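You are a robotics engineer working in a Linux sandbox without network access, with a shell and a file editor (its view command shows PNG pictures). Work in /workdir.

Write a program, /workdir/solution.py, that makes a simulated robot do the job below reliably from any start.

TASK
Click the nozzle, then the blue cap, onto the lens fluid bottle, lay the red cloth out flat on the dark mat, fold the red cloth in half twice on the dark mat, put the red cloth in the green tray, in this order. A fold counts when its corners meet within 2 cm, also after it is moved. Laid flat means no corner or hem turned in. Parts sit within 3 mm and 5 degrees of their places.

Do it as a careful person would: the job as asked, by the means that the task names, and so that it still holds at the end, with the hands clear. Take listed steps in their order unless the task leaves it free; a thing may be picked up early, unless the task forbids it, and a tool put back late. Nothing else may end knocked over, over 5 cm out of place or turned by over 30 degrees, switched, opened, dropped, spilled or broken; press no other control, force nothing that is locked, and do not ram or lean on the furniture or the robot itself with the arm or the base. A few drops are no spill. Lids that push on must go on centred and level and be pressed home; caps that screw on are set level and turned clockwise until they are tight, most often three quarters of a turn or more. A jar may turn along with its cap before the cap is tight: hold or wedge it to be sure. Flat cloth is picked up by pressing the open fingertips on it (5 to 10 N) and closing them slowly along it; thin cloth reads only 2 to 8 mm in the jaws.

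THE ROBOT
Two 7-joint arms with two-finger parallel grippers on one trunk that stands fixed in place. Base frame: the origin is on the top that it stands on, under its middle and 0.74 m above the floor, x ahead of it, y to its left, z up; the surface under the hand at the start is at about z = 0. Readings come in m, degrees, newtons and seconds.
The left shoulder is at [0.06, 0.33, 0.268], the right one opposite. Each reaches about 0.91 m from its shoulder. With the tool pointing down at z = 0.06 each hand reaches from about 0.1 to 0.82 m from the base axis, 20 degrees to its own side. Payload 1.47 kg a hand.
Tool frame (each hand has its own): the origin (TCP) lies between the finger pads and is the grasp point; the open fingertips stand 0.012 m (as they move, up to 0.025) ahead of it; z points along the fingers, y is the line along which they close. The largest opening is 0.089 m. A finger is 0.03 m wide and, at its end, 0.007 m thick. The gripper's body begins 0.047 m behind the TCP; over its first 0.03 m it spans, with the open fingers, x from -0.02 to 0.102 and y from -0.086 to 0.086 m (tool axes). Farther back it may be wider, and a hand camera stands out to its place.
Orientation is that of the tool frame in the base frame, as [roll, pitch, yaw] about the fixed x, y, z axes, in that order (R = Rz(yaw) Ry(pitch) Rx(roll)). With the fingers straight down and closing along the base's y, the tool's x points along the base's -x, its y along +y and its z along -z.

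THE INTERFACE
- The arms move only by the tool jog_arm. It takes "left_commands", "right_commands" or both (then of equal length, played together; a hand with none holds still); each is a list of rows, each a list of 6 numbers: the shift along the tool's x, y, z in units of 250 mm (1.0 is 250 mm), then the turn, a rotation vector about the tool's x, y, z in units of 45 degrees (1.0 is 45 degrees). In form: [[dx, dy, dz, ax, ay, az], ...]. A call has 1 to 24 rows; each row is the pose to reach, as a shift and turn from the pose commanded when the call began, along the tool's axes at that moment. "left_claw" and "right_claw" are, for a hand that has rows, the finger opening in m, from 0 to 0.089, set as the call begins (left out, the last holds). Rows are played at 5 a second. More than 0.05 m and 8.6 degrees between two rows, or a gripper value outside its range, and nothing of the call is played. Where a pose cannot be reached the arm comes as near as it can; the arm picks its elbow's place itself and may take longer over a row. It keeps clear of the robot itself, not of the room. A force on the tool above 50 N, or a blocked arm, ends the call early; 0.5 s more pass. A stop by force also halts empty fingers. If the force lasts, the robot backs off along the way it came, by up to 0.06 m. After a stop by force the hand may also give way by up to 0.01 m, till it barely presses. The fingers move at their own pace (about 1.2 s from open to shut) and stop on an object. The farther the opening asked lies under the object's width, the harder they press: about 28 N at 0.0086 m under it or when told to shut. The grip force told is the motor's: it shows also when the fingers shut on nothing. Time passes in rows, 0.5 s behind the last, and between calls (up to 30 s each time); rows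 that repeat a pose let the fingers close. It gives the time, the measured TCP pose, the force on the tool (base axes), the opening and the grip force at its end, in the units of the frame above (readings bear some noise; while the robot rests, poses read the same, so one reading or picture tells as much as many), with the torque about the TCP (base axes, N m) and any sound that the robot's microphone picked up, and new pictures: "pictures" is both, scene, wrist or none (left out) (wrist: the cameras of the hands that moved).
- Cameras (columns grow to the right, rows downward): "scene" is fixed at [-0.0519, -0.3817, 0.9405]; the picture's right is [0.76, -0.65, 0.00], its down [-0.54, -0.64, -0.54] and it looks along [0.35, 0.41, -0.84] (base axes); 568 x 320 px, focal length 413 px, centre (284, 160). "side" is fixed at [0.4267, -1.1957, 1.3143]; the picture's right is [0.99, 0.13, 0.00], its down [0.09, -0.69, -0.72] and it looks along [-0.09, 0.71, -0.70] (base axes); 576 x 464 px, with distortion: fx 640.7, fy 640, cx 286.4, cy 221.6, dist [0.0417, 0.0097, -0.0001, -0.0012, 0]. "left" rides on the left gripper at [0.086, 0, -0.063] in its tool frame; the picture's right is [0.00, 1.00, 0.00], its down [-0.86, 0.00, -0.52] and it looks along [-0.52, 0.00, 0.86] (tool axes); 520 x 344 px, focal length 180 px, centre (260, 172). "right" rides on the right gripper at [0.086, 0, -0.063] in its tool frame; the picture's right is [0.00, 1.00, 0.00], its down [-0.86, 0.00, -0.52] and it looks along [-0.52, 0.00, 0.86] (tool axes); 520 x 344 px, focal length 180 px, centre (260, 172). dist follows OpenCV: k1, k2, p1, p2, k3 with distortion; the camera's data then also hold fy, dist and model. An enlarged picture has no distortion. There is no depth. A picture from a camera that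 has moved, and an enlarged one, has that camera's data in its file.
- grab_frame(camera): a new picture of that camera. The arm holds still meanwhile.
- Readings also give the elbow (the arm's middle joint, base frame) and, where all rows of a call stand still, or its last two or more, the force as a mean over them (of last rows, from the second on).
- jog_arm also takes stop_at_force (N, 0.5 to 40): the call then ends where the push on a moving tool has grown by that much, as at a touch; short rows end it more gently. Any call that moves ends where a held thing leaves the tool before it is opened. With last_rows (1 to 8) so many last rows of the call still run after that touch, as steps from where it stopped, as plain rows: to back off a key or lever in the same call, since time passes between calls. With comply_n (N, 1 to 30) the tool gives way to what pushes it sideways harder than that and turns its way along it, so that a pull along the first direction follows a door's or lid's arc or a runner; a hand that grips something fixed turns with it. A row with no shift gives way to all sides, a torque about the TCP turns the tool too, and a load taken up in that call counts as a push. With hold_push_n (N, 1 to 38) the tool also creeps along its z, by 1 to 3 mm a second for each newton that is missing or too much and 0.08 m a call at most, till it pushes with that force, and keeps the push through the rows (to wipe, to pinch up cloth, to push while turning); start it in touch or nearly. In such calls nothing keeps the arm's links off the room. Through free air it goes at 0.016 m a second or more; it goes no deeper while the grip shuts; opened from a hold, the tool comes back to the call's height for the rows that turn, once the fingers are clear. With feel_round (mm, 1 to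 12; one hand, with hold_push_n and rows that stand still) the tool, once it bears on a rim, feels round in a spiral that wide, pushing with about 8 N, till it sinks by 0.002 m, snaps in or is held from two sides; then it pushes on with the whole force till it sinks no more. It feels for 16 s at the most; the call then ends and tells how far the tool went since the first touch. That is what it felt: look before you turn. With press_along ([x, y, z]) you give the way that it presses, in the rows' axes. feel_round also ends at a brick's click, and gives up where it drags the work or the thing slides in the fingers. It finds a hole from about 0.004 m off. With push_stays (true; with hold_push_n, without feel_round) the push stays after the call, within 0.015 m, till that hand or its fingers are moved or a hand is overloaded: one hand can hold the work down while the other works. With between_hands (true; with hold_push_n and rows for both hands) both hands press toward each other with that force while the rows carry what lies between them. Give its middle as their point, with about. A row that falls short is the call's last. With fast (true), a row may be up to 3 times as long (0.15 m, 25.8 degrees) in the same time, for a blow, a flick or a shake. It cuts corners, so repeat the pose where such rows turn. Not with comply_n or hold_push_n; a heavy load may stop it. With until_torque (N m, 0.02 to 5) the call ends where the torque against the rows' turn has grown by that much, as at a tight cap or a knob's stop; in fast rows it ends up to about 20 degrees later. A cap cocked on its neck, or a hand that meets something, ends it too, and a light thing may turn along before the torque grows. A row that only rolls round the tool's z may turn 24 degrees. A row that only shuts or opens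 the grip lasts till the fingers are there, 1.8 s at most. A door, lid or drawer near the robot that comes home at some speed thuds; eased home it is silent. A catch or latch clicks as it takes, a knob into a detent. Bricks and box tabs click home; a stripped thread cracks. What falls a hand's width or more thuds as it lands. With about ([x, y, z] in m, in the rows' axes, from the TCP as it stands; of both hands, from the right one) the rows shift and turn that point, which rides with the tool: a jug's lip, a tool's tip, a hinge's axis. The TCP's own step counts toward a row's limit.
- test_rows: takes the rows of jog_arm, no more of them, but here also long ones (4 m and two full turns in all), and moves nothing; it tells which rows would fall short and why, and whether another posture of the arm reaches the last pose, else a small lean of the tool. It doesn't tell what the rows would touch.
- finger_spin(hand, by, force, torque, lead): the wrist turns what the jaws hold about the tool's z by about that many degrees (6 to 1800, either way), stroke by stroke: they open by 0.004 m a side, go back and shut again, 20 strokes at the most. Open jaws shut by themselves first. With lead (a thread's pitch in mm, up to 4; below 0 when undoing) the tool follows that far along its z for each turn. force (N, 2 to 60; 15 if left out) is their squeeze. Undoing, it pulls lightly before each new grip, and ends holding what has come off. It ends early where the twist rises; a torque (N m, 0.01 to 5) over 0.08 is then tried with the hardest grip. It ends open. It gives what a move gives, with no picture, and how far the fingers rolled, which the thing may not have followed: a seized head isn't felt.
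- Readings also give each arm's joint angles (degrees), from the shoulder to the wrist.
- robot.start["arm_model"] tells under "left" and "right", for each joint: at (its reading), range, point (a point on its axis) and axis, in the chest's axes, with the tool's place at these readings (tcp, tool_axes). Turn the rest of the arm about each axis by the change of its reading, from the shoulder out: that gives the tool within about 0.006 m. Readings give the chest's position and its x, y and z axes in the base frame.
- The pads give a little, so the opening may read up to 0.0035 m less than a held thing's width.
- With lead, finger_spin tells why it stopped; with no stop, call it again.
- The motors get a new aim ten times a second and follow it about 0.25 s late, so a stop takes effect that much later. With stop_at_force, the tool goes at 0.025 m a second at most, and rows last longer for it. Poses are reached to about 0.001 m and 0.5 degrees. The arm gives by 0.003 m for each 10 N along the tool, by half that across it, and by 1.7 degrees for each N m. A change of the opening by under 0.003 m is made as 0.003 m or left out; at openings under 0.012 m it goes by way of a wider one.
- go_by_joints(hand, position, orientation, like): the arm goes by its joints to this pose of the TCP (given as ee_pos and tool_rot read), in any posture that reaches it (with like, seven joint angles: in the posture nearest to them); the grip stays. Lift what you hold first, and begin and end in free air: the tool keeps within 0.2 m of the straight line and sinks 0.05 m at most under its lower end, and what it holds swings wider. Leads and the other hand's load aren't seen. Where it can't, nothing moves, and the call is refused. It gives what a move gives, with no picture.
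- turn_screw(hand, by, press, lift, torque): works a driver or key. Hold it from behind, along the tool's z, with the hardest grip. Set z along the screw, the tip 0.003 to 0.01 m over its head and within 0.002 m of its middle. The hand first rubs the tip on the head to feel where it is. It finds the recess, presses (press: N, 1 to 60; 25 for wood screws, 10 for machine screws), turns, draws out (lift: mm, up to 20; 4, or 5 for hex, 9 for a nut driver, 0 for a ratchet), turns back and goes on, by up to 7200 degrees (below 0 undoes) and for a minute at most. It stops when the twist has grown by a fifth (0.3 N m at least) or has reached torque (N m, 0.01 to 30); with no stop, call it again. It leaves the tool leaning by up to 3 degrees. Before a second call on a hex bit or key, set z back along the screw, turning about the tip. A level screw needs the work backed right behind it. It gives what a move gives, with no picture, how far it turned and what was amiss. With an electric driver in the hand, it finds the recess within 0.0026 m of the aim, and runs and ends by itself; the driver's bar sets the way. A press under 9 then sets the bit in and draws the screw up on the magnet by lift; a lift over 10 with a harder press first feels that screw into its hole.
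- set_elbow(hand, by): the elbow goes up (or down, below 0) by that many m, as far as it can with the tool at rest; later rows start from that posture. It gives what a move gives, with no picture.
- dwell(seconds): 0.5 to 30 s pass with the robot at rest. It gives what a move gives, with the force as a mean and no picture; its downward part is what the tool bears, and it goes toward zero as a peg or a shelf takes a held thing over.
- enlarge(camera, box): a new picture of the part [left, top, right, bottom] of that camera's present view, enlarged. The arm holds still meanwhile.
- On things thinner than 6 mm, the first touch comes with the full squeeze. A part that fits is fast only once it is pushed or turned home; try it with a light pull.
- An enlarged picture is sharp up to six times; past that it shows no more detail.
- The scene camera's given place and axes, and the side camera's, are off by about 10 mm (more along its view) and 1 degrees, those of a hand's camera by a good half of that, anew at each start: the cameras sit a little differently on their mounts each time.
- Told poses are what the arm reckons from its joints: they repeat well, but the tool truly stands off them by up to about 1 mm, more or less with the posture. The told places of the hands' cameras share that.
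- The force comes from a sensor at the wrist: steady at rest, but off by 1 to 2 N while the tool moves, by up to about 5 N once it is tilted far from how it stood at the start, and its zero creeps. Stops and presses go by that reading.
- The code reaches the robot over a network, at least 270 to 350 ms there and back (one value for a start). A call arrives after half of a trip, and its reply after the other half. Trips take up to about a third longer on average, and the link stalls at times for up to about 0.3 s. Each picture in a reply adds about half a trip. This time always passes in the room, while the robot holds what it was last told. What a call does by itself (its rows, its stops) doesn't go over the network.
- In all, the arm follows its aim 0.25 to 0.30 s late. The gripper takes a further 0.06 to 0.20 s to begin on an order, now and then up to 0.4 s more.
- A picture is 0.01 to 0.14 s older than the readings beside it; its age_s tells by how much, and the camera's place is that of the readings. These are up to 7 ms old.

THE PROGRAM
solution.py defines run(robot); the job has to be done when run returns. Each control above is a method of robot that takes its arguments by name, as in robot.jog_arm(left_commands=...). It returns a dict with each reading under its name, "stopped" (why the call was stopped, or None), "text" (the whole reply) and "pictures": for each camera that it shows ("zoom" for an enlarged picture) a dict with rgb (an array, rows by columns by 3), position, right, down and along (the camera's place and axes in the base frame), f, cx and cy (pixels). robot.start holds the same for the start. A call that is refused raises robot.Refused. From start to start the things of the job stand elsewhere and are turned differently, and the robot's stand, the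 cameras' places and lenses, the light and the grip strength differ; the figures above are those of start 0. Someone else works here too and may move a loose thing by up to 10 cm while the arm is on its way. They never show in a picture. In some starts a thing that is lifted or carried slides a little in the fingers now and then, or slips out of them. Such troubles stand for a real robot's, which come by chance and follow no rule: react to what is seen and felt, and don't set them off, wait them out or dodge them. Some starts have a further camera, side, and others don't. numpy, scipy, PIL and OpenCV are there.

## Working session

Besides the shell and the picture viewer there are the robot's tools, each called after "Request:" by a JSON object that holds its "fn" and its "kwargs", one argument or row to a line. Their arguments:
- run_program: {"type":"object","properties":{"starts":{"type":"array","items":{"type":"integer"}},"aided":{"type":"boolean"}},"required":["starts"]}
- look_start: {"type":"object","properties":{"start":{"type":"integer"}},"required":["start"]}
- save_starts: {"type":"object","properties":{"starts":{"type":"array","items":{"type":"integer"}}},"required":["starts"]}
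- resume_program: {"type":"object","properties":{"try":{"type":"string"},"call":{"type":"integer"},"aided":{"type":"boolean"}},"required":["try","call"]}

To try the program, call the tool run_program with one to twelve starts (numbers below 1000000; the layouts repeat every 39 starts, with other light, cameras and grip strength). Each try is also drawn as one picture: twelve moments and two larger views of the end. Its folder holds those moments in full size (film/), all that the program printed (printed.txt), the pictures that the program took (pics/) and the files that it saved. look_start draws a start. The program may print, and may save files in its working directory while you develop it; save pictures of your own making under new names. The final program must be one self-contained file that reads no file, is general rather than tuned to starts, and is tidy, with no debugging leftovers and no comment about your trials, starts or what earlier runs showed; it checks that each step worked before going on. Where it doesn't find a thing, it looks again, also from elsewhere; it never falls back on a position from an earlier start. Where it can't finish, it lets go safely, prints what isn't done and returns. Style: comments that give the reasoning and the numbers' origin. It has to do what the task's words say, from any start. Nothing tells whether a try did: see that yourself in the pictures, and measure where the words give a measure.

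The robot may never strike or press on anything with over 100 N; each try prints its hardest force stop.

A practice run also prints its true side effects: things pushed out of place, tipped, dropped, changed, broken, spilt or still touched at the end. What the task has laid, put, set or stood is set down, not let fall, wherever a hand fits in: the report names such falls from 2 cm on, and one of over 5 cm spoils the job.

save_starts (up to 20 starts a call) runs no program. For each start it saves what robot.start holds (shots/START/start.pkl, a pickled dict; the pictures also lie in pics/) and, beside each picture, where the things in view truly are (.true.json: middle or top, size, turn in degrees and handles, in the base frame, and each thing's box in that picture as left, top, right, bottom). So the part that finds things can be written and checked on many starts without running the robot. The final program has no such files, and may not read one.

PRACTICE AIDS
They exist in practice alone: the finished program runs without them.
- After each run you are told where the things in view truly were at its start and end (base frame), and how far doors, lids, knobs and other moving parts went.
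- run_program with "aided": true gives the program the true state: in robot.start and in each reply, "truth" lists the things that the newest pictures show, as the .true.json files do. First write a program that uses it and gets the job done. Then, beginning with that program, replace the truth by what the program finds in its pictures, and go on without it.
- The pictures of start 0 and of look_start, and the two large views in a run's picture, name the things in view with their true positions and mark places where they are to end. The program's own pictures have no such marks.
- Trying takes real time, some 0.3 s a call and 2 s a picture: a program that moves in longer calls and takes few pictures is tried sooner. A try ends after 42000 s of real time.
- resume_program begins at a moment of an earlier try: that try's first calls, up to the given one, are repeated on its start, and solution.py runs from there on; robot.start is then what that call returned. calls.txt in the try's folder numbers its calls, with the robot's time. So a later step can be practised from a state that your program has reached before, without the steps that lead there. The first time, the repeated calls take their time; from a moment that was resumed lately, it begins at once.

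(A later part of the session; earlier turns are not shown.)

```bash
cd /workdir && cat dev/clothsee.py dev/bench.py dev/space.py
```

```text
SIDE = 0.29     # the cloth is a square of this side
DIAGONAL = SIDE * np.sqrt(2)


class Tip:
    """A point where the cloth's outline turns outward sharply."""

    def __init__(self, shape, index):
        line, count = shape.line, len(shape.line)
        self.index = index
        fits = []
        for way in (1, -1):
            arm = line[(index + way * np.arange(3, 15)) % count]
            middle = arm.mean(axis=0)
            axis = np.linalg.svd(arm - middle)[2][0]
            fits.append((middle, axis * np.sign(axis @ (arm[-1] - arm[0]))))
        (p, a), (q, b) = fits
        self.arms = (a, b)
        self.angle = float(np.degrees(np.arccos(np.clip(a @ b, -1, 1))))
        self.inward = unit(a + b + 0.01 * left_of(a - b))
        self.xy = line[index]
        apex = p + a * np.linalg.lstsq(np.c_[a, -b], q - p, rcond=None)[0][0]
        if dist(apex, self.xy) < 0.005:
            self.xy = apex
        # The odds of a true corner lying flat fall with the sheen and with the angle's distance from
        # a right one (a logistic fit on tips whose kind was known).
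        odds = np.exp(-2.7 - min(abs(self.angle - 88), 40) / 19) / (self.sheen(shape) + 0.005)
        self.chance = odds / (1 + odds)

    def sheen(self, shape):
        """How pale the rim is near the tip: a fold shines where it turns down, a hem doesn't."""
        near = (self.index + np.arange(-14, 15)) % len(shape.line)
        inward = np.array([unit(left_of(shape.line[(k + 2) % len(shape.line)] - shape.line[k - 2])) for k in near])
        # Cuts across the outline, from 4 mm outside to 10 mm inside.
        rgb = shape.plan.sample(shape.line[near, None] + np.linspace(-0.004, 0.01, 15)[:, None] * inward[:, None]) + 1
        pale = rgb[..., 1:].mean(axis=-1)
        rim = pale[:, 3:10].max(axis=1) - np.maximum(pale[:, 0], pale[:, -3:].mean(axis=1))
        body = (pale / rgb[..., 0])[:, 7:]
        return np.maximum(rim, 0).mean() / np.median(rgb[:, -4:, 0]) + np.clip(body - np.percentile(body, 20), 0, 1).mean()


class Shape:
    """The cloth as one picture shows it from above."""

    def __init__(self, plan, mask):
        self.plan, self.mask = plan, mask
        self.area = mask.sum() * plan.step ** 2
        self.middle = plan.place(np.argwhere(mask).mean(axis=0)[::-1])
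        raw = ndimage.gaussian_filter1d(plan.place(outline(mask)), 1.2, axis=0, mode="wrap")
        if cv2.contourArea(raw.astype(np.float32), oriented=True) < 0:
            raw = raw[::-1]
        raw = np.vstack([raw, raw[:1]])
        run = np.r_[0, np.cumsum(np.linalg.norm(np.diff(raw, axis=0), axis=1))]
        # The outline runs counterclockwise with a point every 2 mm.
        self.line = np.stack([np.interp(np.arange(0, run[-1], 0.002), run, raw[:, k]) for k in (0, 1)], axis=1)
        ahead, behind = np.roll(self.line, -7, axis=0) - self.line, self.line - np.roll(self.line, 7, axis=0)
        turn = np.degrees(np.arctan2(behind[:, 0] * ahead[:, 1] - behind[:, 1] * ahead[:, 0],
                                     np.sum(behind * ahead, axis=1)))
        peaks = (turn > 35) & (turn == ndimage.maximum_filter1d(turn, 15, mode="wrap"))
        self.tips = [Tip(self, index) for index in np.flatnonzero(peaks)]
        self.whole = not (cv2.dilate(mask.astype(np.uint8), disc(4)) & ~plan.seen).any()
        self.corners = self.fit_corners()
        self.sides = np.linalg.norm(np.roll(self.corners, -1, axis=0) - self.corners, axis=1)
        self.missing = np.array([-self.depth(corner) for corner in self.corners])
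        outermost = self.line[np.argmax(self.line @ (self.corners - self.middle).T, axis=0)]
        self.diagonals = np.linalg.norm(outermost[:2] - outermost[2:], axis=1)
        self.hems = np.linalg.norm(np.roll(outermost, -1, axis=0) - outermost, axis=1)
        self.box = np.sort(Rectangle.around(self.line).size)
        # Whether the cloth lies folded: here only if it is, roughly, a strip.
        self.layered = 0.11 < self.box[0] < 0.19 and 0.25 < self.box[1] < 0.33 and self.area > 0.8 * self.box.prod()

    def fit_corners(self):
        """Counterclockwise corners of the four straight lines that follow the outline best."""
        box = Rectangle.around(self.line).corners()
        corners = box
        for _ in range(2):
            along = np.roll(corners, -1, axis=0) - corners
            length = np.maximum(np.linalg.norm(along, axis=1), 1e-6)
            offset = self.line[:, None] - corners
            share = np.sum(offset * along, axis=2) / length ** 2
            away = np.abs(offset[..., 0] * along[:, 1] - offset[..., 1] * along[:, 0]) / length
            fits = []
            for side in range(4):
                points = self.line[(away.argmin(axis=1) == side) & (np.abs(share[:, side] - 0.5) < 0.4)]
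                if len(points) < 10:
                    return box
                fits.append(cv2.fitLine((points * 1000).astype(np.float32), cv2.DIST_HUBER, 1.0, 0.01, 0.01)[:, 0])
            corners = np.array([(a[2:] + a[:2] * np.linalg.lstsq(np.c_[a[:2], -b[:2]], b[2:] - a[2:], rcond=None)[0][0])
                                for a, b in zip(np.roll(fits, 1, axis=0), fits)], float) / 1000
            if np.abs(corners - box).max() > 0.05:
                return box
        return corners

    def is_strip(self, slack=0.0):
        """Whether the cloth is folded once, neatly. Corners 2 cm apart make the strip 1 cm wider or longer."""
        return 0.143 < self.box[0] < 0.1545 + slack and 0.29 - 2 * slack < self.box[1] < 0.3065 + slack

    def is_packet(self):
        """Whether the cloth is folded twice, neatly. A layer that is 2 cm off sticks out or leaves a corner bare."""
        return 0.1465 < self.box[0] and self.box[1] < 0.157 and self.missing.max() < 0.0085

    def follow(self, tip, way):
        """Indices of the outline's points from a tip on, counterclockwise (way 1) or clockwise (-1)."""
        return (tip.index + way * np.arange(150)) % len(self.line)

    def straight_run(self, tip, way):
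        """How far from a tip the outline stays within 8 mm of a straight line."""
        points = self.line[self.follow(tip, way)] - tip.xy
        bent = (k for k in range(10, 150) if np.abs(points[:k] @ left_of(unit(points[k]))).max() > 0.008)
        return float(np.linalg.norm(points[next(bent, -1)]))

    def lane(self, side, share):
        """The ends of a line right across the cloth, from the opposite side to a place along this one."""
        a, b, c, d = np.roll(self.corners, -side, axis=0)
        return d + (c - d) * share, a + (b - a) * share

    def span(self, start, end):
        """How far from `start` toward `end` the cloth begins and ends, in a band 4 mm wide."""
        way, offsets = unit(end - start), self.line - start
        runs = (offsets @ way)[np.abs(offsets @ left_of(way)) < 0.002]
        return (runs.min(), runs.max()) if len(runs) else (0.0, 0.0)

    def roughness(self, start, end):
        """How much the cloth's shading varies along a line; ridges and loose hems raise it."""
        light = np.log(self.plan.sample(np.linspace(start, end, 30)[None])[0, :, 0] + 5)
        return float(np.abs(np.diff(ndimage.gaussian_filter1d(light, 1))).sum())

    def depth(self, xy):
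        """How far inside the outline a point lies (below 0: outside)."""
        return cv2.pointPolygonTest((self.line * 1000).astype(np.float32), tuple(np.asarray(xy) * 1000.0), True) / 1000


def find_cloth(picture, mat, around, reach, step=0.001, z=0.002):
    """The largest red patch near a place, or None. Other clothes lie left of the mat and don't count."""
    plan = Plan(picture, np.asarray(around) - reach, np.asarray(around) + reach, step, z)
    rgb = cv2.GaussianBlur(plan.rgb, (0, 0), 0.7)
    red = redness(rgb) * plan.seen
    patches = blobs(cv2.morphologyEx((red > 0.2).astype(np.uint8), cv2.MORPH_OPEN, disc(2)))
    core = next((patch for patch in itertools.islice(patches, 3)
                 if np.all(plan.place(np.argwhere(patch).mean(axis=0)[::-1]) < mat.middle + 0.28)), None)
    if core is None or core.sum() * step ** 2 < 0.004:
        return None
    mask = red > 0.5 * np.median(red[core])
    # Where the cloth slopes away from the camera it shines pale pink, while the table is yellowish.
    r, g, b = np.moveaxis(rgb, -1, 0)
    pink = (r - g - np.abs(g - b) > 0.06 * r) & (g > 1.2 * np.median(g[core])) & plan.seen
    mask |= pink & (ndimage.distance_transform_edt(~mask) * step < 0.008)
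    mask = cv2.morphologyEx(mask.astype(np.uint8), cv2.MORPH_CLOSE, disc(2))
    return Shape(plan, ndimage.binary_fill_holes(next(m for m in blobs(mask) if (m & core).any())))

FINGERTIP = 0.025   # nearly shut, the fingertips stand this far ahead of the TCP
CLEAR = 0.20        # at this height the fingers pass over everything on the table
NEAR = 0.42         # this near its shoulder a hand can swing and turn clear of the wall
# Views of the table before the robot (hand, place and height of the camera, yaw), each wrist turned three ways.
SURVEY = (("right", (0.36, 0.0), 0.36, -80), ("right", (0.26, -0.03), 0.40, 10), ("right", (0.28, 0.03), 0.42, 100),
          ("left", (0.38, 0.18), 0.45, 0), ("left", (0.36, 0.12), 0.36, -100), ("left", (0.38, 0.25), 0.40, 90))


def drawn_in(hand, pose):
    return pose.but(xy=SHOULDER[hand][:2] + NEAR * heading(arm_azimuth(hand, pose.xy)), z=min(pose.z, 0.35), lean=(0, 0))


def by_fingertips(hand, xy, yaw, lean=(0.0, 0.0)):
    """The pose whose shut fingertips touch the table at xy."""
    pose = within_reach(hand, Pose(xy, FINGERTIP, wrist_yaw(hand, xy, yaw), lean))
    return pose.but(xy=pose.xy - FINGERTIP * pose.R[:2, 2])


def astride(hand, xy, yaw, lean=(0.0, 0.0)):
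    """The pose whose open fingertips touch the table to both sides of xy.

    For reach it may only lean along the gap between them, or one finger would stay in the air. It
    then stands on the fingers' rear corners, 15 mm from their middle, so it goes forward for that.
    """
    yaw = wrist_yaw(hand, xy, yaw)
    for more in sorted(range(-39, 40, 3), key=abs):
        pose = Pose(xy + heading(yaw) * np.clip(more / 600, -0.01, 0.01), FINGERTIP, yaw, lean + heading(yaw) * more)
        pose = pose.but(xy=pose.xy - FINGERTIP * pose.R[:2, 2])
        if 0.148 < stretch(hand, pose) < 0.635:
            return pose
    return Pose(xy, FINGERTIP, yaw, lean)


class Bench(Arms):
    """The arms with their cameras, and what they have found out about the table."""

    def __init__(self, robot):
        super().__init__(robot)
        self.room = Room()
        self.mounts = {hand: np.zeros(6) for hand in HANDS}
        # Where a hand waits: high, on its own side, out of the other hand's way and view.
        self.parking = {"left": Pose((0.26, 0.48), 0.28, 10), "right": Pose((0.33, -0.27), 0.30, 0)}

    def go(self, hand, pose):
        """Take an empty hand to a pose high over the table, with its fingers open. True if it got there."""
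        if self.aim[hand].z < CLEAR - 0.01 or self.opening(hand) < OPEN - 0.005:
            self.move({hand: self.aim[hand].but(z=max(CLEAR, self.aim[hand].z))}, claw=OPEN)
        stops = [pose]
        if self.room.mat is not None and self.arc_room(hand, self.aim[hand], pose) < 0.02:
            stops = [drawn_in(hand, end) for end in (self.aim[hand], pose) if arm_radius(hand, end.xy) > NEAR + 0.01] + stops
        for stop in stops:
            try:
                if not self.swing(hand, stop):
                    return False
            except self.robot.Refused:
                if self.room.mat is None or self.room.before_wall(body(hand, within_reach(hand, stop))) > 0:
                    self.move({hand: within_reach(hand, stop)}, rest=1, stop_at_force=15)
        return dist(self.aim[hand].p, pose.p) < 0.015

    def arc_room(self, hand, a, b):
        """Going by its joints, a hand swings round its shoulder; how far from the wall does it stay at the least?"""
        radius = max(arm_radius(hand, a.xy), arm_radius(hand, b.xy))
        bearings = np.linspace(arm_azimuth(hand, a.xy), arm_azimuth(hand, b.xy), 9)
        poses = [a.toward(b, t).but(xy=SHOULDER[hand][:2] + radius * heading(bearing))
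                 for t, bearing in zip(np.linspace(0, 1, 9), bearings)]
        return min(self.room.before_wall(body(hand, pose)[:9]) for pose in poses)

    def park(self, hand):
        if dist(self.aim[hand].p, self.parking[hand].p) > 0.01:
            self.go(hand, self.parking[hand])

    def picture(self, hand):
        """A new picture. The camera's told place strays from the told tool by a millimetre, so it is worked out anew."""
        data = self.note(self.robot.grab_frame(camera=hand))["pictures"][hand]
        pose = self.measured(hand)
        return Picture({**data, "position": pose.p + pose.R @ CAMERA_IN_TOOL}, self.mounts[hand])

    def close_up(self, hand, picture, points, border=8):
        """An enlarged picture of the part of the present view that holds these points."""
        pixels = picture.project(points)
        low = np.maximum(pixels.min(axis=0) - border, 0)
        high = np.minimum(pixels.max(axis=0) + border, picture.rgb.shape[1::-1])
        box = [int(edge) for edge in (*low, *high)]
        data = self.robot.enlarge(camera=hand, box=box)["pictures"]["zoom"]
        return Picture({**data, "position": picture.data["position"]}, self.mounts[hand])

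    def look(self, hand, xy, height, yaw):
        if self.room.mat is not None:
            # The walls behind the mat and to its left leave no room to look from farther out.
            xy = np.minimum(xy, self.room.mat.middle + (0.17, 0.25))
        # Nor can the arm fold up so far as to look down close by its shoulder.
        xy = xy + heading(arm_azimuth(hand, xy)) * max(0.2 - arm_radius(hand, xy), 0)
        self.park(OTHER[hand])
        self.go(hand, camera_over(hand, xy, height, yaw))
        return self.picture(hand)

    def survey(self):
        """Find the mat and the tray, and calibrate both hand cameras on the mat's edges."""
        self.park("left")
        views = []
        for aside in (0.0, -0.06, 0.06):
            for hand, (x, y), height, yaw in SURVEY:
                views.append((hand, self.look(hand, (x, y + aside), height, yaw).data))
            mat = find_mat([Picture(data) for _, data in views])
            if mat is not None:
                mounts, mat, error = calibrate(views, mat)
                LOG("CALIB", error, mat.middle, mat.size, mounts)  #DEV
                if error < 0.6 and dist(mat.size, MAT_SIZE) < 0.015:
                    self.mounts, self.room.mat = mounts, mat
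                    self.parking["left"] = Pose((0.26, max(0.48, mat.middle[1] + 0.36)), 0.28, 10)
                    return self.find_tray()
        raise Failed("the dark mat is nowhere in sight")

    def find_tray(self):
        """Look for the tray beside the mat, and measure it from straight above."""
        mat = self.room.mat
        around = mat.middle + (0.1, -0.35) if self.room.tray is None else self.room.tray.middle
        for turn in (0, 0, -30, 30, 0):
            tray = spot_tray(self.look("right", around, 0.42, turn), mat)
            if tray is None:
                around = around + (-0.06, turn / 200)
            elif dist(tray.middle, around) < 0.07 and np.abs(tray.size - TRAY_SIZE).max() < 0.012:
                self.room.tray = Rectangle(tray.middle, tray.yaw, (TRAY_SIZE, TRAY_SIZE))
                LOG("TRAY", tray.middle, tray.yaw, tray.size, tr(self, "green tray"))  #DEV
                return
            else:
                around = np.minimum(tray.middle, mat.middle + 0.2)
        # With the cloth over its rim the tray can't be measured, and its last place stands.
        if self.room.tray is None:
            raise Failed("the green tray is nowhere in sight")

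    def touch(self, hand, pose, thickness=0.012):
        """Lower the hand at this place until the fingertips meet what lies there, no thicker than told."""
        # The force reading wavers while the tool moves, so a stop in mid-air is no touch.
        for _ in range(3):
            self.move({hand: pose.but(z=FINGERTIP - 0.02)}, speed=0.025, stop_at_force=3)
            if self.aim[hand].z < FINGERTIP + thickness:
                return True
        return False

    def shift(self, hands, by=(0.0, 0.0), up=0.0, **options):
        return self.move({hand: self.aim[hand].but(xy=self.aim[hand].xy + by, z=self.aim[hand].z + up)
                          for hand in hands}, **options)

    def rise(self, hands, z=CLEAR, **options):
        return self.move({hand: within_reach(hand, self.aim[hand].but(z=z)) for hand in hands}, **options)


def body(hand, pose):
    """Balls (x, y, z, radius) that cover the arm at this pose, with its elbow up.

    The hand's sizes are those told for the gripper and its camera; upper arm (0.298 m) and forearm
    (0.351 m) come from the arm model.
    """
    R, shoulder = pose.R, SHOULDER[hand]
    own = np.array([[0, 0, 0.005, 0.025], [0, 0.055, -0.055, 0.032], [0, -0.055, -0.055, 0.032],
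                    [0.075, 0.025, -0.075, 0.035], [0.075, -0.025, -0.075, 0.035],
                    [0, 0, -0.09, 0.05], [0, 0, -0.14, 0.05], [0, 0, -0.19, 0.05], [0, 0, -0.25, 0.055]])
    flange = pose.p - 0.247 * R[:, 2] - shoulder
    wrist = flange - 0.076 * unit(flange - R[:, 2] * (flange @ R[:, 2]))
    span = np.linalg.norm(wrist)
    along = (0.298 ** 2 - 0.351 ** 2 + span ** 2) / (2 * span)
    up = unit(np.array([0, 0, span ** 2]) - wrist * wrist[2])
    elbow = wrist / span * along + up * np.sqrt(max(0.298 ** 2 - along ** 2, 0))
    links = np.vstack([np.linspace(wrist, elbow, 7), np.linspace(elbow, 0 * elbow, 6)[1:]]) + shoulder
    # The links are 0.12 m thick, and the robot keeps 0.04 m more away from its shoulders.
    radii = np.r_[np.full(6, 0.06), np.linspace(0.06, 0.10, 6)]
    return np.vstack([np.c_[pose.p + own[:, :3] @ R.T, own[:, 3]], np.c_[links, radii]])


def gap(balls, others):
    between = np.linalg.norm(balls[:, None, :3] - others[None, :, :3], axis=2)
    return float((between - balls[:, None, 3] - others[None, :, 3]).min())


def post(xy, height, radius):
    return np.array([[xy[0], xy[1], z, radius] for z in np.arange(0, height + 0.001, radius)])


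class Room:
    """What is known of the table: the mat, the tray and the places of the small things."""

    def __init__(self):
        self.mat = self.tray = None
        self.things = {}

    def rim(self):
        """Balls that cover the tray's rim."""
        corners = self.tray.corners()
        points = np.linspace(corners, np.roll(corners, 1, axis=0), 12).reshape(-1, 2)
        return np.c_[points, np.full((len(points), 2), TRAY_HEIGHT / 2)]

    def before_wall(self, balls):
        """A wall stands 10 cm behind the mat, and further right a window sill juts out to 6 cm."""
        free = np.where(balls[:, 1] - balls[:, 3] < self.mat.middle[1] - 0.1, 0.055, 0.085)
        return float((self.mat.middle[0] + self.mat.size[0] / 2 + free - balls[:, 0] - balls[:, 3]).min())

    def off_wall(self, hand, pose):
        """The pose, leant back about the fingertips as far as the arm's reach and the wall ask for."""
        for lean in range(0, 36, 3):
            leant = within_reach(hand, pose.but(lean=pose.lean + (lean, 0)))
            leant = leant.but(xy=pose.xy - FINGERTIP * (leant.R - pose.R)[:2, 2])
            if self.before_wall(body(hand, leant)) > 0.003:
                break
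        return leant

    def arm_room(self, hand, pose):
        """How far, in m, an arm at this pose is from the ends of its joints, the wall and the robot's posts."""
        own = body(hand, pose)
        return min(0.645 - stretch(hand, pose), stretch(hand, pose) - 0.138,
                   (168 - abs(pose.yaw - arm_azimuth(hand, pose.xy))) / 1000, self.before_wall(own),
                   gap(own[:9], np.vstack([post((0, 0), 0.3, 0.035), post(SHOULDER[hand], 0.27, 0.065)])))

    def margin(self, poses):
        """The least room, in m, that hands at work on the cloth have at these poses; below 0 they can't be there."""
        balls = {hand: body(hand, pose) for hand, pose in poses.items()}
        room = [gap(*balls.values())] if len(balls) == 2 else []
        for hand, pose in poses.items():
            room += [self.arm_room(hand, pose), arm_radius(hand, pose.xy) - 0.15,
                     gap(balls[hand], post(self.things["bottle"], 0.08, 0.026)) - 0.01]
            if pose.z < 0.055:
                room += [abs(self.tray.outside(pose.xy)) - 0.025, gap(balls[hand][1:9], self.rim())]
        return min(room)
```

```bash
cd /workdir && cat dev/motion.py dev/hooks.py dev/devtools.py dev/aid3.py dev/r22.py
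```

```text
import collections
import itertools
import re

import cv2
import numpy as np
from scipy import ndimage, optimize
from scipy.spatial.transform import Rotation

HANDS = ("left", "right")
OTHER = {"left": "right", "right": "left"}
SHOULDER = {"left": np.array([0.06, 0.33, 0.268]), "right": np.array([0.06, -0.33, 0.268])}
ROW_TIME = 0.2      # rows are played at 5 a second
MAX_ROWS = 24       # rows in one call
OPEN = 0.089        # largest opening of the jaws


class Failed(Exception):
    """A step did not work; the message says which."""


class Setback(Exception):
    """A move on the cloth went amiss; the hands are free again, and it can be tried anew."""


def unit(v):
    v = np.asarray(v, float)
    return v / max(np.linalg.norm(v), 1e-12)


def dist(a, b):
    return float(np.linalg.norm(np.subtract(a, b)))


def azimuth(v):
    return float(np.degrees(np.arctan2(v[1], v[0])))


def heading(degrees):
    return np.array([np.cos(np.radians(degrees)), np.sin(np.radians(degrees))])


def left_of(v):
    return np.array([-v[1], v[0]])


def wrap(degrees, period=360.0):
    return (degrees + period / 2) % period - period / 2


class Pose:
    """A pose of the tool: the TCP, the azimuth of the camera's side (yaw), and a lean.

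    The yaw is not wrapped, so it also says which way round the wrist has to turn. The lean is a
    level vector, in degrees, toward which the fingers point away from straight down.
    """

    def __init__(self, xy, z, yaw, lean=(0.0, 0.0)):
        self.p = np.array([xy[0], xy[1], z], float)
        self.yaw = float(yaw)
        self.lean = np.array(lean, float)

    @property
    def xy(self):
        return self.p[:2]

    @property
    def z(self):
        return self.p[2]

    @property
    def R(self):
        tip = Rotation.from_rotvec([self.lean[1], -self.lean[0], 0.0], degrees=True)
        return (tip * Rotation.from_euler("xyz", [180, 0, self.yaw], degrees=True)).as_matrix()

    @staticmethod
    def from_matrix(p, R, yaw_near):
        lean = unit(R[:2, 2]) * np.degrees(np.arccos(np.clip(-R[2, 2], -1, 1)))
        upright = Rotation.from_rotvec([-lean[1], lean[0], 0.0], degrees=True).as_matrix() @ R
        return Pose(p, p[2], yaw_near + wrap(azimuth(upright[:, 0]) - yaw_near), lean)

    def but(self, xy=None, z=None, yaw=None, lean=None):
        return Pose(self.xy if xy is None else xy, self.z if z is None else z,
                    self.yaw if yaw is None else yaw, self.lean if lean is None else lean)

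    def toward(self, other, t):
        p = self.p + (other.p - self.p) * t
        return Pose(p, p[2], self.yaw + (other.yaw - self.yaw) * t,
                    self.lean + (other.lean - self.lean) * t)


def arm_azimuth(hand, xy):
    return azimuth(np.asarray(xy)[:2] - SHOULDER[hand][:2])


def arm_radius(hand, xy):
    return dist(np.asarray(xy)[:2], SHOULDER[hand][:2])


def wrist_yaw(hand, xy, yaw, period=360.0):
    """The equal of this yaw that leaves the last joint nearest the middle of its range."""
    middle = arm_azimuth(hand, xy)
    return middle + wrap(yaw - middle, period)


def stretch(hand, pose):
    """Distance from shoulder to wrist centre (arm model: 0.247 m up the tool, 0.076 m inward)."""
    along = pose.R[:, 2]
    flange = pose.p - 0.247 * along - SHOULDER[hand]
    return float(np.linalg.norm(flange - 0.076 * unit(flange - along * (flange @ along))))


def within_reach(hand, pose):
    """The pose, leant outward or inward as far as the arm needs.

    By the arm model the wrist can be 0.135 to 0.649 m from the shoulder; these limits leave some bend.
    """
    outward = heading(arm_azimuth(hand, pose.xy)) * (1 if stretch(hand, pose) > 0.4 else -1)
    for lean in range(0, 70, 2):
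        leant = pose.but(lean=pose.lean + outward * lean)
        if 0.155 < stretch(hand, leant) < 0.62:
            break
    return leant


class Arms:
    """The robot's two arms, moved in base coordinates."""

    def __init__(self, robot):
        self.robot = robot
        self.reading = robot.start
        self.aim = {hand: self.measured(hand) for hand in HANDS}
        self.pushed = set()
        self.snaps = 0

    def note(self, reply):
        if "left_ee_pos" in reply:
            self.reading = reply
            self.snaps += reply["text"].count("snap")
        return reply

    def measured(self, hand):
        p = np.array(self.reading[hand + "_ee_pos"], float)
        R = Rotation.from_euler("xyz", self.reading[hand + "_tool_rot"], degrees=True).as_matrix()
        # The last joint tells which turn the wrist is on; the two arms are mirror images.
        joint = self.reading[hand + "_joint angles"][6]
        return Pose.from_matrix(p, R, arm_azimuth(hand, p) + (joint if hand == "left" else -joint))

    def opening(self, hand):
        return self.reading[hand + "_grip_width"]

    def force(self, hand):
        return np.array(self.reading[hand + "_contact_force"], float)

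    def rows(self, hand, poses):
        p, R = self.aim[hand].p, self.aim[hand].R
        return [[*map(float, R.T @ (pose.p - p) / 0.25),
                 *map(float, Rotation.from_matrix(R.T @ pose.R).as_rotvec(degrees=True) / 45)]
                for pose in poses]

    def play(self, paths, claw=None, **options):
        """Play equally long lists of poses, one a row. True if they were all reached."""
        first = 0
        while first < len(next(iter(paths.values()))):
            call = dict(options)
            for hand, path in paths.items():
                call[hand + "_commands"] = self.rows(hand, path[first:first + MAX_ROWS])
                if claw is not None and first == 0:
                    call[hand + "_claw"] = float(claw)
            reply = self.note(self.robot.jog_arm(**call))
            cut = bool(reply["stopped"]) or "out of reach" in reply["text"]
            for hand, path in paths.items():
                # A held push leaves the commanded pose deeper than the tool, by an untold amount;
                # the two agree again once the tool has been moved into free air.
                last = path[first:first + MAX_ROWS][-1]
                if "hold_push_n" in options:
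                    self.pushed.add(hand)
                    last = self.measured(hand)
                elif hand in self.pushed and last.z > self.aim[hand].z + 0.01:
                    self.pushed.remove(hand)
                    last = self.measured(hand)
                self.aim[hand] = self.measured(hand) if cut else last
            # The robot also tells of a lost thing when fingers merely come off one; the grips are checked afterwards.
            lost = re.search(r"row (\d+) [^:]*: the held thing left", reply["text"])
            if lost:
                rest = {hand: path[first + int(lost[1]) - 1:] for hand, path in paths.items()}
                lead = self.paths({hand: path[0] for hand, path in rest.items()}, 0.15, 30)
                return self.play({hand: lead[hand] + rest[hand][1:] for hand in paths}, **options)
            if cut:
                return False
            first += MAX_ROWS
        return True

    def paths(self, goals, speed, turn):
        """Rows that go through poses (a pose or a list for each hand) in straight lines, the hands in step."""
        paths = {hand: [self.aim[hand]] for hand in goals}
        for leg in zip(*(goal if isinstance(goal, list) else [goal] for goal in goals.values())):
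            starts = [path[-1] for path in paths.values()]
            seconds = max(max(dist(a.p, b.p) / speed, (abs(a.yaw - b.yaw) + dist(a.lean, b.lean)) / turn)
                          for a, b in zip(starts, leg))
            count = max(1, int(np.ceil(seconds / ROW_TIME)))
            for path, a, b in zip(paths.values(), starts, leg):
                path += [a.toward(b, step / count) for step in range(1, count + 1)]
        return {hand: path[1:] for hand, path in paths.items()}

    def move(self, goals, speed=0.22, turn=40.0, rest=0, **options):
        """Go through poses at so many m and degrees a second, and rest for so many rows."""
        return self.play({hand: path + path[-1:] * rest for hand, path in self.paths(goals, speed, turn).items()}, **options)

    def can_go(self, goals):
        """Whether the robot, by its own reckoning, could go through these poses from here."""
        reply = self.robot.test_rows(**{hand + "_commands": self.rows(hand, path) for hand, path in goals.items()})
        LOG("TEST", reply["text"][:230])  #DEV
        return "would fall short" not in reply["text"]

    def swing(self, hand, pose):
        """Go through free air by the joints, to the posture with the elbow straight up.

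        Left to themselves over many moves, the elbows wander outward until they meet a wall.
        """
        side = 1 if hand == "right" else -1
        bearing, radius = arm_azimuth(hand, pose.xy), arm_radius(hand, pose.xy)
        # Shoulder, elbow and wrist pitch need only be rough; these hold for a hand held high.
        like = [side * bearing, 170 * (radius - 0.47), 0, 195 - 190 * radius, 0, 75, side * (bearing - pose.yaw)]
        turn = Rotation.from_matrix(pose.R).as_euler("xyz", degrees=True)
        reply = self.note(self.robot.go_by_joints(hand=hand, position=pose.p.tolist(), orientation=turn.tolist(),
                                                  like=[float(angle) for angle in like]))
        self.aim[hand] = self.measured(hand)
        self.pushed.discard(hand)
        return not reply["stopped"]

    def stay(self, hands, rows=1, **options):
        return self.play({hand: [self.aim[hand]] * rows for hand in hands}, **options)
# dev hooks (work with and without truth)
class Var:
    def __init__(s): s.rng=np.random.default_rng(0); s.now={}; s.k={}
    def pick(s,name,opts):
        v=opts[int(s.rng.integers(len(opts)))]; s.now[name]=v; LOG('PICK',name,v); return v
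    def turn(s,name,opts):
        k=s.k[name]=s.k.get(name,s.seed)+1; s.now[name]=opts[k%len(opts)]; LOG('PICK',name,s.now[name]); OUT.append('<%s>'%'ABCDEFGH'[k%len(opts)]); return s.now[name]
V=Var(); DATA=[]; COUNT=[0]; OUT=[]; ORDER=[None,0,None]; PEEK=[0]; LASTFLAT=[0]
def spread_of(C): return max(dist(a,b) for a in C for b in C)
def aided(b): return 'red cloth' in b.robot.truth
def skip_assembly(b):
    V.seed=SEEDS.get(variant(b.robot),variant(b.robot)); V.rng=np.random.default_rng(variant(b.robot)); LOG('VARIANT',variant(b.robot))
    if ASSEMBLE or not aided(b): return False
    b.room.things['bottle']=np.array(b.robot.truth['lens fluid bottle']['centre'][:2]); return True
def again(b): return aided(b) and b.reading['time']<AGAIN_UNTIL
def finish(b): pickle.dump(DATA,open('data.pkl','wb')); print(*OUT,'t%.0f'%b.reading['time'])
def result(w,sh,tag):
    if tag=='flat': OUT.append('| flat%d'%(COUNT[0]-LASTFLAT[0])); LOG('STAGE flat'); return
    LASTFLAT[0]=COUNT[0]; ok=sh.is_strip() if tag=='strip' else sh.is_strip(0.004) if tag=='again' else sh.is_packet(); sp=-1
    if aided(w.bench): D=sorted(dist(sh.C[i],sh.C[j]) for i in range(4) for j in range(i)); sp=1000*(D[1] if tag in('strip','again') else D[-1])
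    LOG('STAGE',tag,'spread %.0f'%sp,ok,'box',(sh.box*1000).round(1),'miss %.1f'%(1000*sh.missing.max())); OUT.append('%s%.0f%s'%(tag[0].upper(),sp,'' if ok else '!'))
def label(w,sh,pic,hand,tag):
    b=w.bench; COUNT[0]+=1; t=b.robot.truth.get('red cloth') or dict(own_corners=np.zeros((4,3)),lies_open=0,top_z=0); C=np.array(t['own_corners'])
    for tip in sh.tips:
        d=np.linalg.norm(C[:,:2]-tip.xy,axis=1); tip.k=int(np.argmin(d)) if d.min()<0.011 else None
    LOG('LOOK',COUNT[0],tag,'call',b.robot.n,'t',b.reading['time'],'area %.3f'%(sh.area/SIDE**2),'open',t['lies_open'],'top',t['top_z'],'sides',(sh.sides*1000).round(),'miss',(sh.missing*1000).round(),'d',[round(dist(C[i],C[j])*1000) for i,j in ((0,1),(1,2),(2,3),(3,0),(0,2),(1,3))],[(tp.k,round(tp.angle)) for tp in sh.tips],'hems',(sh.hems*1000).round())
    DATA.append(dict(tag=tag,n=COUNT[0],pic=pic.data,mount=b.mounts[hand],truth=t,mid=sh.middle))
    im=np.ascontiguousarray(np.clip(sh.plan.rgb,0,255).astype(np.uint8)[::-1,:,::-1]); w=V; w.im=im; w.plan=sh.plan; w.name=f'v_{COUNT[0]:02d}{tag}.jpg'; sh.C=C
    for q in C: x,y=sh.plan.cell(q[:2]).astype(int); cv2.circle(im,(x,len(im)-1-y),3,(0,255,255),-1)
    cv2.putText(im,'%.2f'%(t['lies_open'] or sh.area/.296**2),(420,40),0,1.1,(255,255,255),2); cv2.imwrite(w.name,im)
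    if tag=='flat' and b.reading['time']>UNTIL: raise Failed('time')
def mark(w,pts,note=''):
    w=V
    for p in pts: x,y=w.plan.cell(p).astype(int); cv2.circle(w.im,(x,len(w.im)-1-y),8,(255,255,0),2)
    cv2.putText(w.im,note,(10,505),0,1.1,(255,255,255),2); cv2.imwrite(w.name,w.im)
def sort_corners(w,sh,poses):
    if not aided(w.bench): return
    u=heading(bearing(poses)); e=-left_of(u); C=sh.C[:,:2]-midpoint(poses)
    if width(poses)>0.2: ORDER[0]=ORDER[2]=sorted(range(4),key=lambda k:(C[k]@u<0,C[k]@e<0)); ORDER[1]=1   # frontL backL frontR backR
    else: bottom=(ORDER[2][0],ORDER[2][2]); ORDER[0]=sorted(range(4),key=lambda k:(C[k]@e<0,(k not in bottom)==(C[k]@e>0))); ORDER[1]=2
    LOG('OFF before',ORDER[1],'e',(C[ORDER[0]]@e*1000).round().astype(int).tolist(),'u',(C[ORDER[0]]@u*1000).round().astype(int).tolist())
def offsets(w,tag,way):
    b=w.bench
    if not aided(b): return
    b.note(b.robot.grab_frame(camera='scene')); t=b.robot.truth['red cloth']; C=np.array(t['own_corners'])[ORDER[0]]; P=C[:,:2]-(b.aim['right'].xy if tag[0]=='c' else midpoint(b.aim))
    sp=spread_of(C) if ORDER[1]==2 else max(dist(C[0],C[1]),dist(C[2],C[3]))
    LOG('OFF',tag,ORDER[1],'e',(P@way*1000).round().astype(int).tolist(),'u',(P@left_of(way)*1000).round().astype(int).tolist(),'z',(C[:,2]*1000).round().astype(int).tolist(),'top',t['top_z'],'spread',round(sp*1000))
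def peek(w,tag,hand='right'):
    b=w.bench
    if not aided(b): return
    pic=b.picture(hand); pose=b.measured(hand)
    box=pose.p+np.array(list(itertools.product((0.015,),(-0.055,0.055),(-0.012,0.075))))@pose.R.T
    z=b.close_up(hand,pic,box,0); PEEK[0]+=1; cv2.imwrite(f'p_{PEEK[0]:03d}_{tag}.jpg',z.rgb[:,:,::-1])
    DATA.append(dict(tag='peek_'+tag,n=PEEK[0],pic=z.data,mount=b.mounts[hand],truth=b.robot.truth['red cloth'],pose=(pose.p,pose.R)))
SEEDS={}; ASSEMBLE=False; AGAIN_UNTIL=0; UNTIL=1e9

LAYS={'A':((0.235,0.165,0),(0.225,0.135,0),(0.16,0.115,0),(0.065,0.03,1),(0.022,0.003,1)),
      'B':((0.235,0.165,1),(0.225,0.13,1),(0.16,0.11,1),(0.065,0.03,1),(0.022,0.003,1)),
      'C':((0.235,0.165,1.6),(0.225,0.125,1.6),(0.16,0.105,1.6),(0.065,0.03,1.35),(0.022,0.003,1)),
      'E':((0.235,0.165,0),(0.225,0.135,0),(0.16,0.12,0),(0.145,0.11,1.6),(0.065,0.03,1.35),(0.022,0.003,1))}
TRIALS=''; V.now['lay']='A'
def lay_variant(th):
    L=LAYS[V.now['lay']]; return [(a,h+th*(k>=len(L)-2),t) for k,(a,h,t) in enumerate(L)]
def trial_lays(fo,poses,ridge,end,th,tilt,hang0):
    b=fo.bench
    if not (TRIALS and aided(b) and ORDER[1]==2): return hang0
    way=heading(ridge-90); keep=V.now['lay']; fo.carry(hang0,speed=0.1,turn=25,rest=2); k=V.seed%len(TRIALS)
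    for name in TRIALS[k:]+TRIALS[:k]:
        V.now['lay']=name; hang,lay,brush=fo.fold_path(poses,ridge,end,th,tilt); room=fo.path_room(lay)
        if room<0 or not b.can_go(by_hand(lay)): LOG('LAY',name,'no room %.3f'%room); continue
        fo.carry(lay[:1],speed=0.1,turn=25,rest=3); offsets(fo,'h'+name,way); fo.carry(lay[1:],speed=0.12,turn=30,rest=1); offsets(fo,'l'+name,way)
        fo.carry([carried(hang[-1],end-way*0.05,0.11),carried(hang[-1],end-way*0.08,0.20),hang[-1]],speed=0.12,turn=30,rest=2)
    V.now['lay']=keep; return hang0[-1:]
def probe_data(fo,shape,depths):
    b=fo.bench
    for corner in fo.loose:
        d=unit(corner-shape.middle); k=int(np.argmin(np.linalg.norm(shape.corners-corner,axis=1)))
        e,u=unit(shape.corners[k]-shape.corners[k-1]),unit(shape.corners[k]-shape.corners[(k+1)%4]); d=unit(e+u)
        near=shape.line[np.linalg.norm(shape.line-corner,axis=1)<0.06]; tip=np.linalg.solve(np.array([e,u]),[(near@e).max(),(near@u).max()])
        C=sorted(shape.C,key=lambda q:dist(q[:2],tip))[:4//len(fo.loose)]
        opts=[]
        for hand,flip in itertools.product(HANDS,(90,-90)):
            P=[by_fingertips(hand,tip-d*(c/1414-0.007),azimuth(d)+flip) for c in depths]
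            opts.append((min(min(fo.grip_room({hand:p}) for p in P),0.01)-10*strain({hand:P[0]}),hand,P))
        room,hand,P=max(opts,key=lambda o:o[0])
        if room<-0.003: LOG('PROBE no room'); continue
        fo.hover({hand:P[0]}); b.move({hand:P[0].but(z=0.045)},claw=0.0,rest=3); out=[]
        for c,p in zip(depths,P):
            b.move({hand:p.but(z=0.04)},speed=0.08,rest=1); b.touch(hand,p); r=[c]
            for F in (0,3,8):
                b.stay([hand],4,**(dict(hold_push_n=F) if F else {})); r+=[float(round(b.measured(hand).z*1000,1)),float(round(b.force(hand)[2],1))]
            out.append(tuple(r)); b.shift([hand],up=0.016,speed=0.08)
        LOG('PROBE',hand,'lean',P[0].lean.round(),'in',[(round(1000*(tip-q[:2])@e),round(1000*(tip-q[:2])@u)) for q in C],'z',out); fo.withdraw([hand])

# ---------------------------------------------------------------- dev only
import time, json, pickle, traceback
np.set_printoptions(precision=4, suppress=True, linewidth=200)
_LOG=open('log.txt','w'); _T0=time.time()
def LOG(*a): print(*a,file=_LOG,flush=True)
def extra(r):
    return ' / '.join(l for l in r['text'].split('\n') if not l.startswith(('time','left_','right_','chest')) and 'joints allow' not in l)
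class Spy:
    """wraps robot: logs each call, keeps truth"""
    def __init__(s,robot):
        s._r=robot; s.start=robot.start; s.Refused=robot.Refused; s.truth={}; s.n=0; s._t(robot.start)
    def _t(s,r):
        for t in r.get('truth') or []: s.truth[t['name']]=t
    def __getattr__(s,name):
        f=getattr(s._r,name)
        def g(**kw):
            r=f(**kw); s._t(r); s.n+=1
            if name in ('jog_arm','go_by_joints','dwell','set_elbow'):
                hs=[h for h in HANDS if h+'_commands' in kw or kw.get('hand')==h] or HANDS
                o={k:v for k,v in kw.items() if not k.endswith('commands') and k not in ('like','orientation','position')}
                LOG(f"  #{s.n} {name} t{r['time']} real{time.time()-_T0:.0f}",o,*[f"| {h[0]} n{len(kw.get(h+'_commands',[]))} {r[h+'_ee_pos']} F{r[h+'_contact_force']} w{r[h+'_grip_width']} g{r[h+'_grasp_force']} J{[round(j) for j in r[h+'_joint angles']]}" for h in hs],extra(r)[:260])
            return r
        return g
def truecloth(a,tag=''):
    a.note(a.robot.grab_frame(camera='scene')) if 'red cloth' not in a.robot.truth or tag!='nopic' else None
    t=a.robot.truth['red cloth']; LOG(tag,'CLOTH',t['own_corners'],'open',t['lies_open'],'top',t['top_z']); return np.array(t['own_corners'])
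def project(pic,P):
    d=np.asarray(P,float)-pic['position']; z=d@pic['along']
    return np.stack([pic['cx']+pic['f']*(d@pic['right'])/z, pic['cy']+pic['f']*(d@pic['down'])/z],-1)
def snap(a,cam,P=None,zoom=1,name=None):
    pic=a.note(a.robot.grab_frame(camera=cam))['pictures'][cam]
    if P is not None:
        u,v=project(pic,P); H,W=pic['rgb'].shape[:2]; w,h=W/zoom,H/zoom
        l=np.clip(u-w/2,0,W-w); t=np.clip(v-h/2,0,H-h)
        pic=a.robot.enlarge(camera=cam,box=[int(l),int(t),int(l+w),int(t+h)])['pictures']['zoom']
    if name: cv2.imwrite(f'v_{name}.png',pic['rgb'][:,:,::-1])
    return pic
def variant(robot):
    return int(abs(robot.start['right_ee_pos'][0]*1e4+robot.start['left_ee_pos'][1]*1e4))

NAMES={'bottle':'lens fluid bottle','nozzle':'white dropper nozzle','blue cap':'blue dropper cap'}
def tr(b,name):
    t=b.robot.truth.get(name); return t and (t['centre'],t['yaw'],t['tilt'])
SEEN=[]; DROPS={}
def saw(w,part,tag,close,sight):
    b=w.bench; t=b.robot.truth.get(NAMES[part.name]); n=len(SEEN); foot,share,axis=sight.foot,sight.share,sight.axis
    c=foot+axis*(0.037 if part.name=='bottle' else part.height/2)
    e=(c-t['centre'])*1000 if t else np.zeros(3); R=b.measured('right').R
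    LOG('SAW',n,part.name,tag,'z%.2f'%close.position[2],'share %.2f %.2f'%(share,sight.score),'err',e.round(1),'axis',round(np.degrees(np.arccos(axis[2]))),round(azimuth(axis)),'true',t and t['tilt'])
    SEEN.append(dict(part=part.name,tag=tag,pic=close.data,mount=b.mounts['right'],truth=t,foot=foot,axis=axis,pose=(b.measured('right').p,R)))
    im=np.ascontiguousarray(close.rgb[:,:,::-1])
    for p in part.silhouette(close,foot,axis)[0][::3]: cv2.circle(im,tuple(np.rint(p).astype(int).tolist()),1,(0,0,255),-1)
    cv2.imwrite(f'a_{n:03d}{tag}{share:.2f}.jpg',im)
def check(w,tag):
    b=w.bench; T=b.robot.truth
    if not T: LOG('CHECK',tag,'snaps',b.snaps); return
    b.note(b.robot.grab_frame(camera='right'))
    B=np.array(T[NAMES['bottle']]['centre'])*(1,1,0)
    LOG('CHECK',tag,'snaps',b.snaps,'B',B[:2],T[NAMES['bottle']]['tilt'],*[(((T[NAMES[n]]['centre']-B)*1000).round().tolist(),T[NAMES[n]]['tilt']) for n in ('nozzle','blue cap') if NAMES[n] in T])
def drop(w,part):
    """test only: let the part fall on the way"""
    if not DROPS.get(part.name): return
    DROPS[part.name]-=1; b=w.bench; rs=np.random.RandomState(variant(b.robot)+DROPS[part.name]+len(part.name)); a=b.aim['right']
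    B=b.room.things['bottle']; xy=B+unit(np.array([.27,.03])-B)*.1
    b.move({'right':within_reach('right',a.but(xy=xy,z=.14,lean=heading(a.yaw)*rs.uniform(25,50)))}); b.stay(['right'],claw=.045); LOG('DROPPED')
def peek(w,tag,hand='right'):
    if ORDER[1]!=2: return
    b=w.bench; pic=b.picture(hand); pose=b.measured(hand)
    box=pose.p+np.array(list(itertools.product((0.015,),(-0.055,0.055),(-0.012,0.075))))@pose.R.T
    z=b.close_up(hand,pic,box,0); PEEK[0]+=1; cv2.imwrite(f'p_{PEEK[0]:03d}_{tag}.jpg',z.rgb[:,:,::-1])
    DATA.append(dict(tag='peek_'+tag,n=PEEK[0],pic=z.data,mount=b.mounts[hand],truth=b.robot.truth['red cloth'],pose=(pose.p,pose.R)))
PEEK=[0]
TRIALS='ABCE'
AGAIN_UNTIL=900; UNTIL=1150
```

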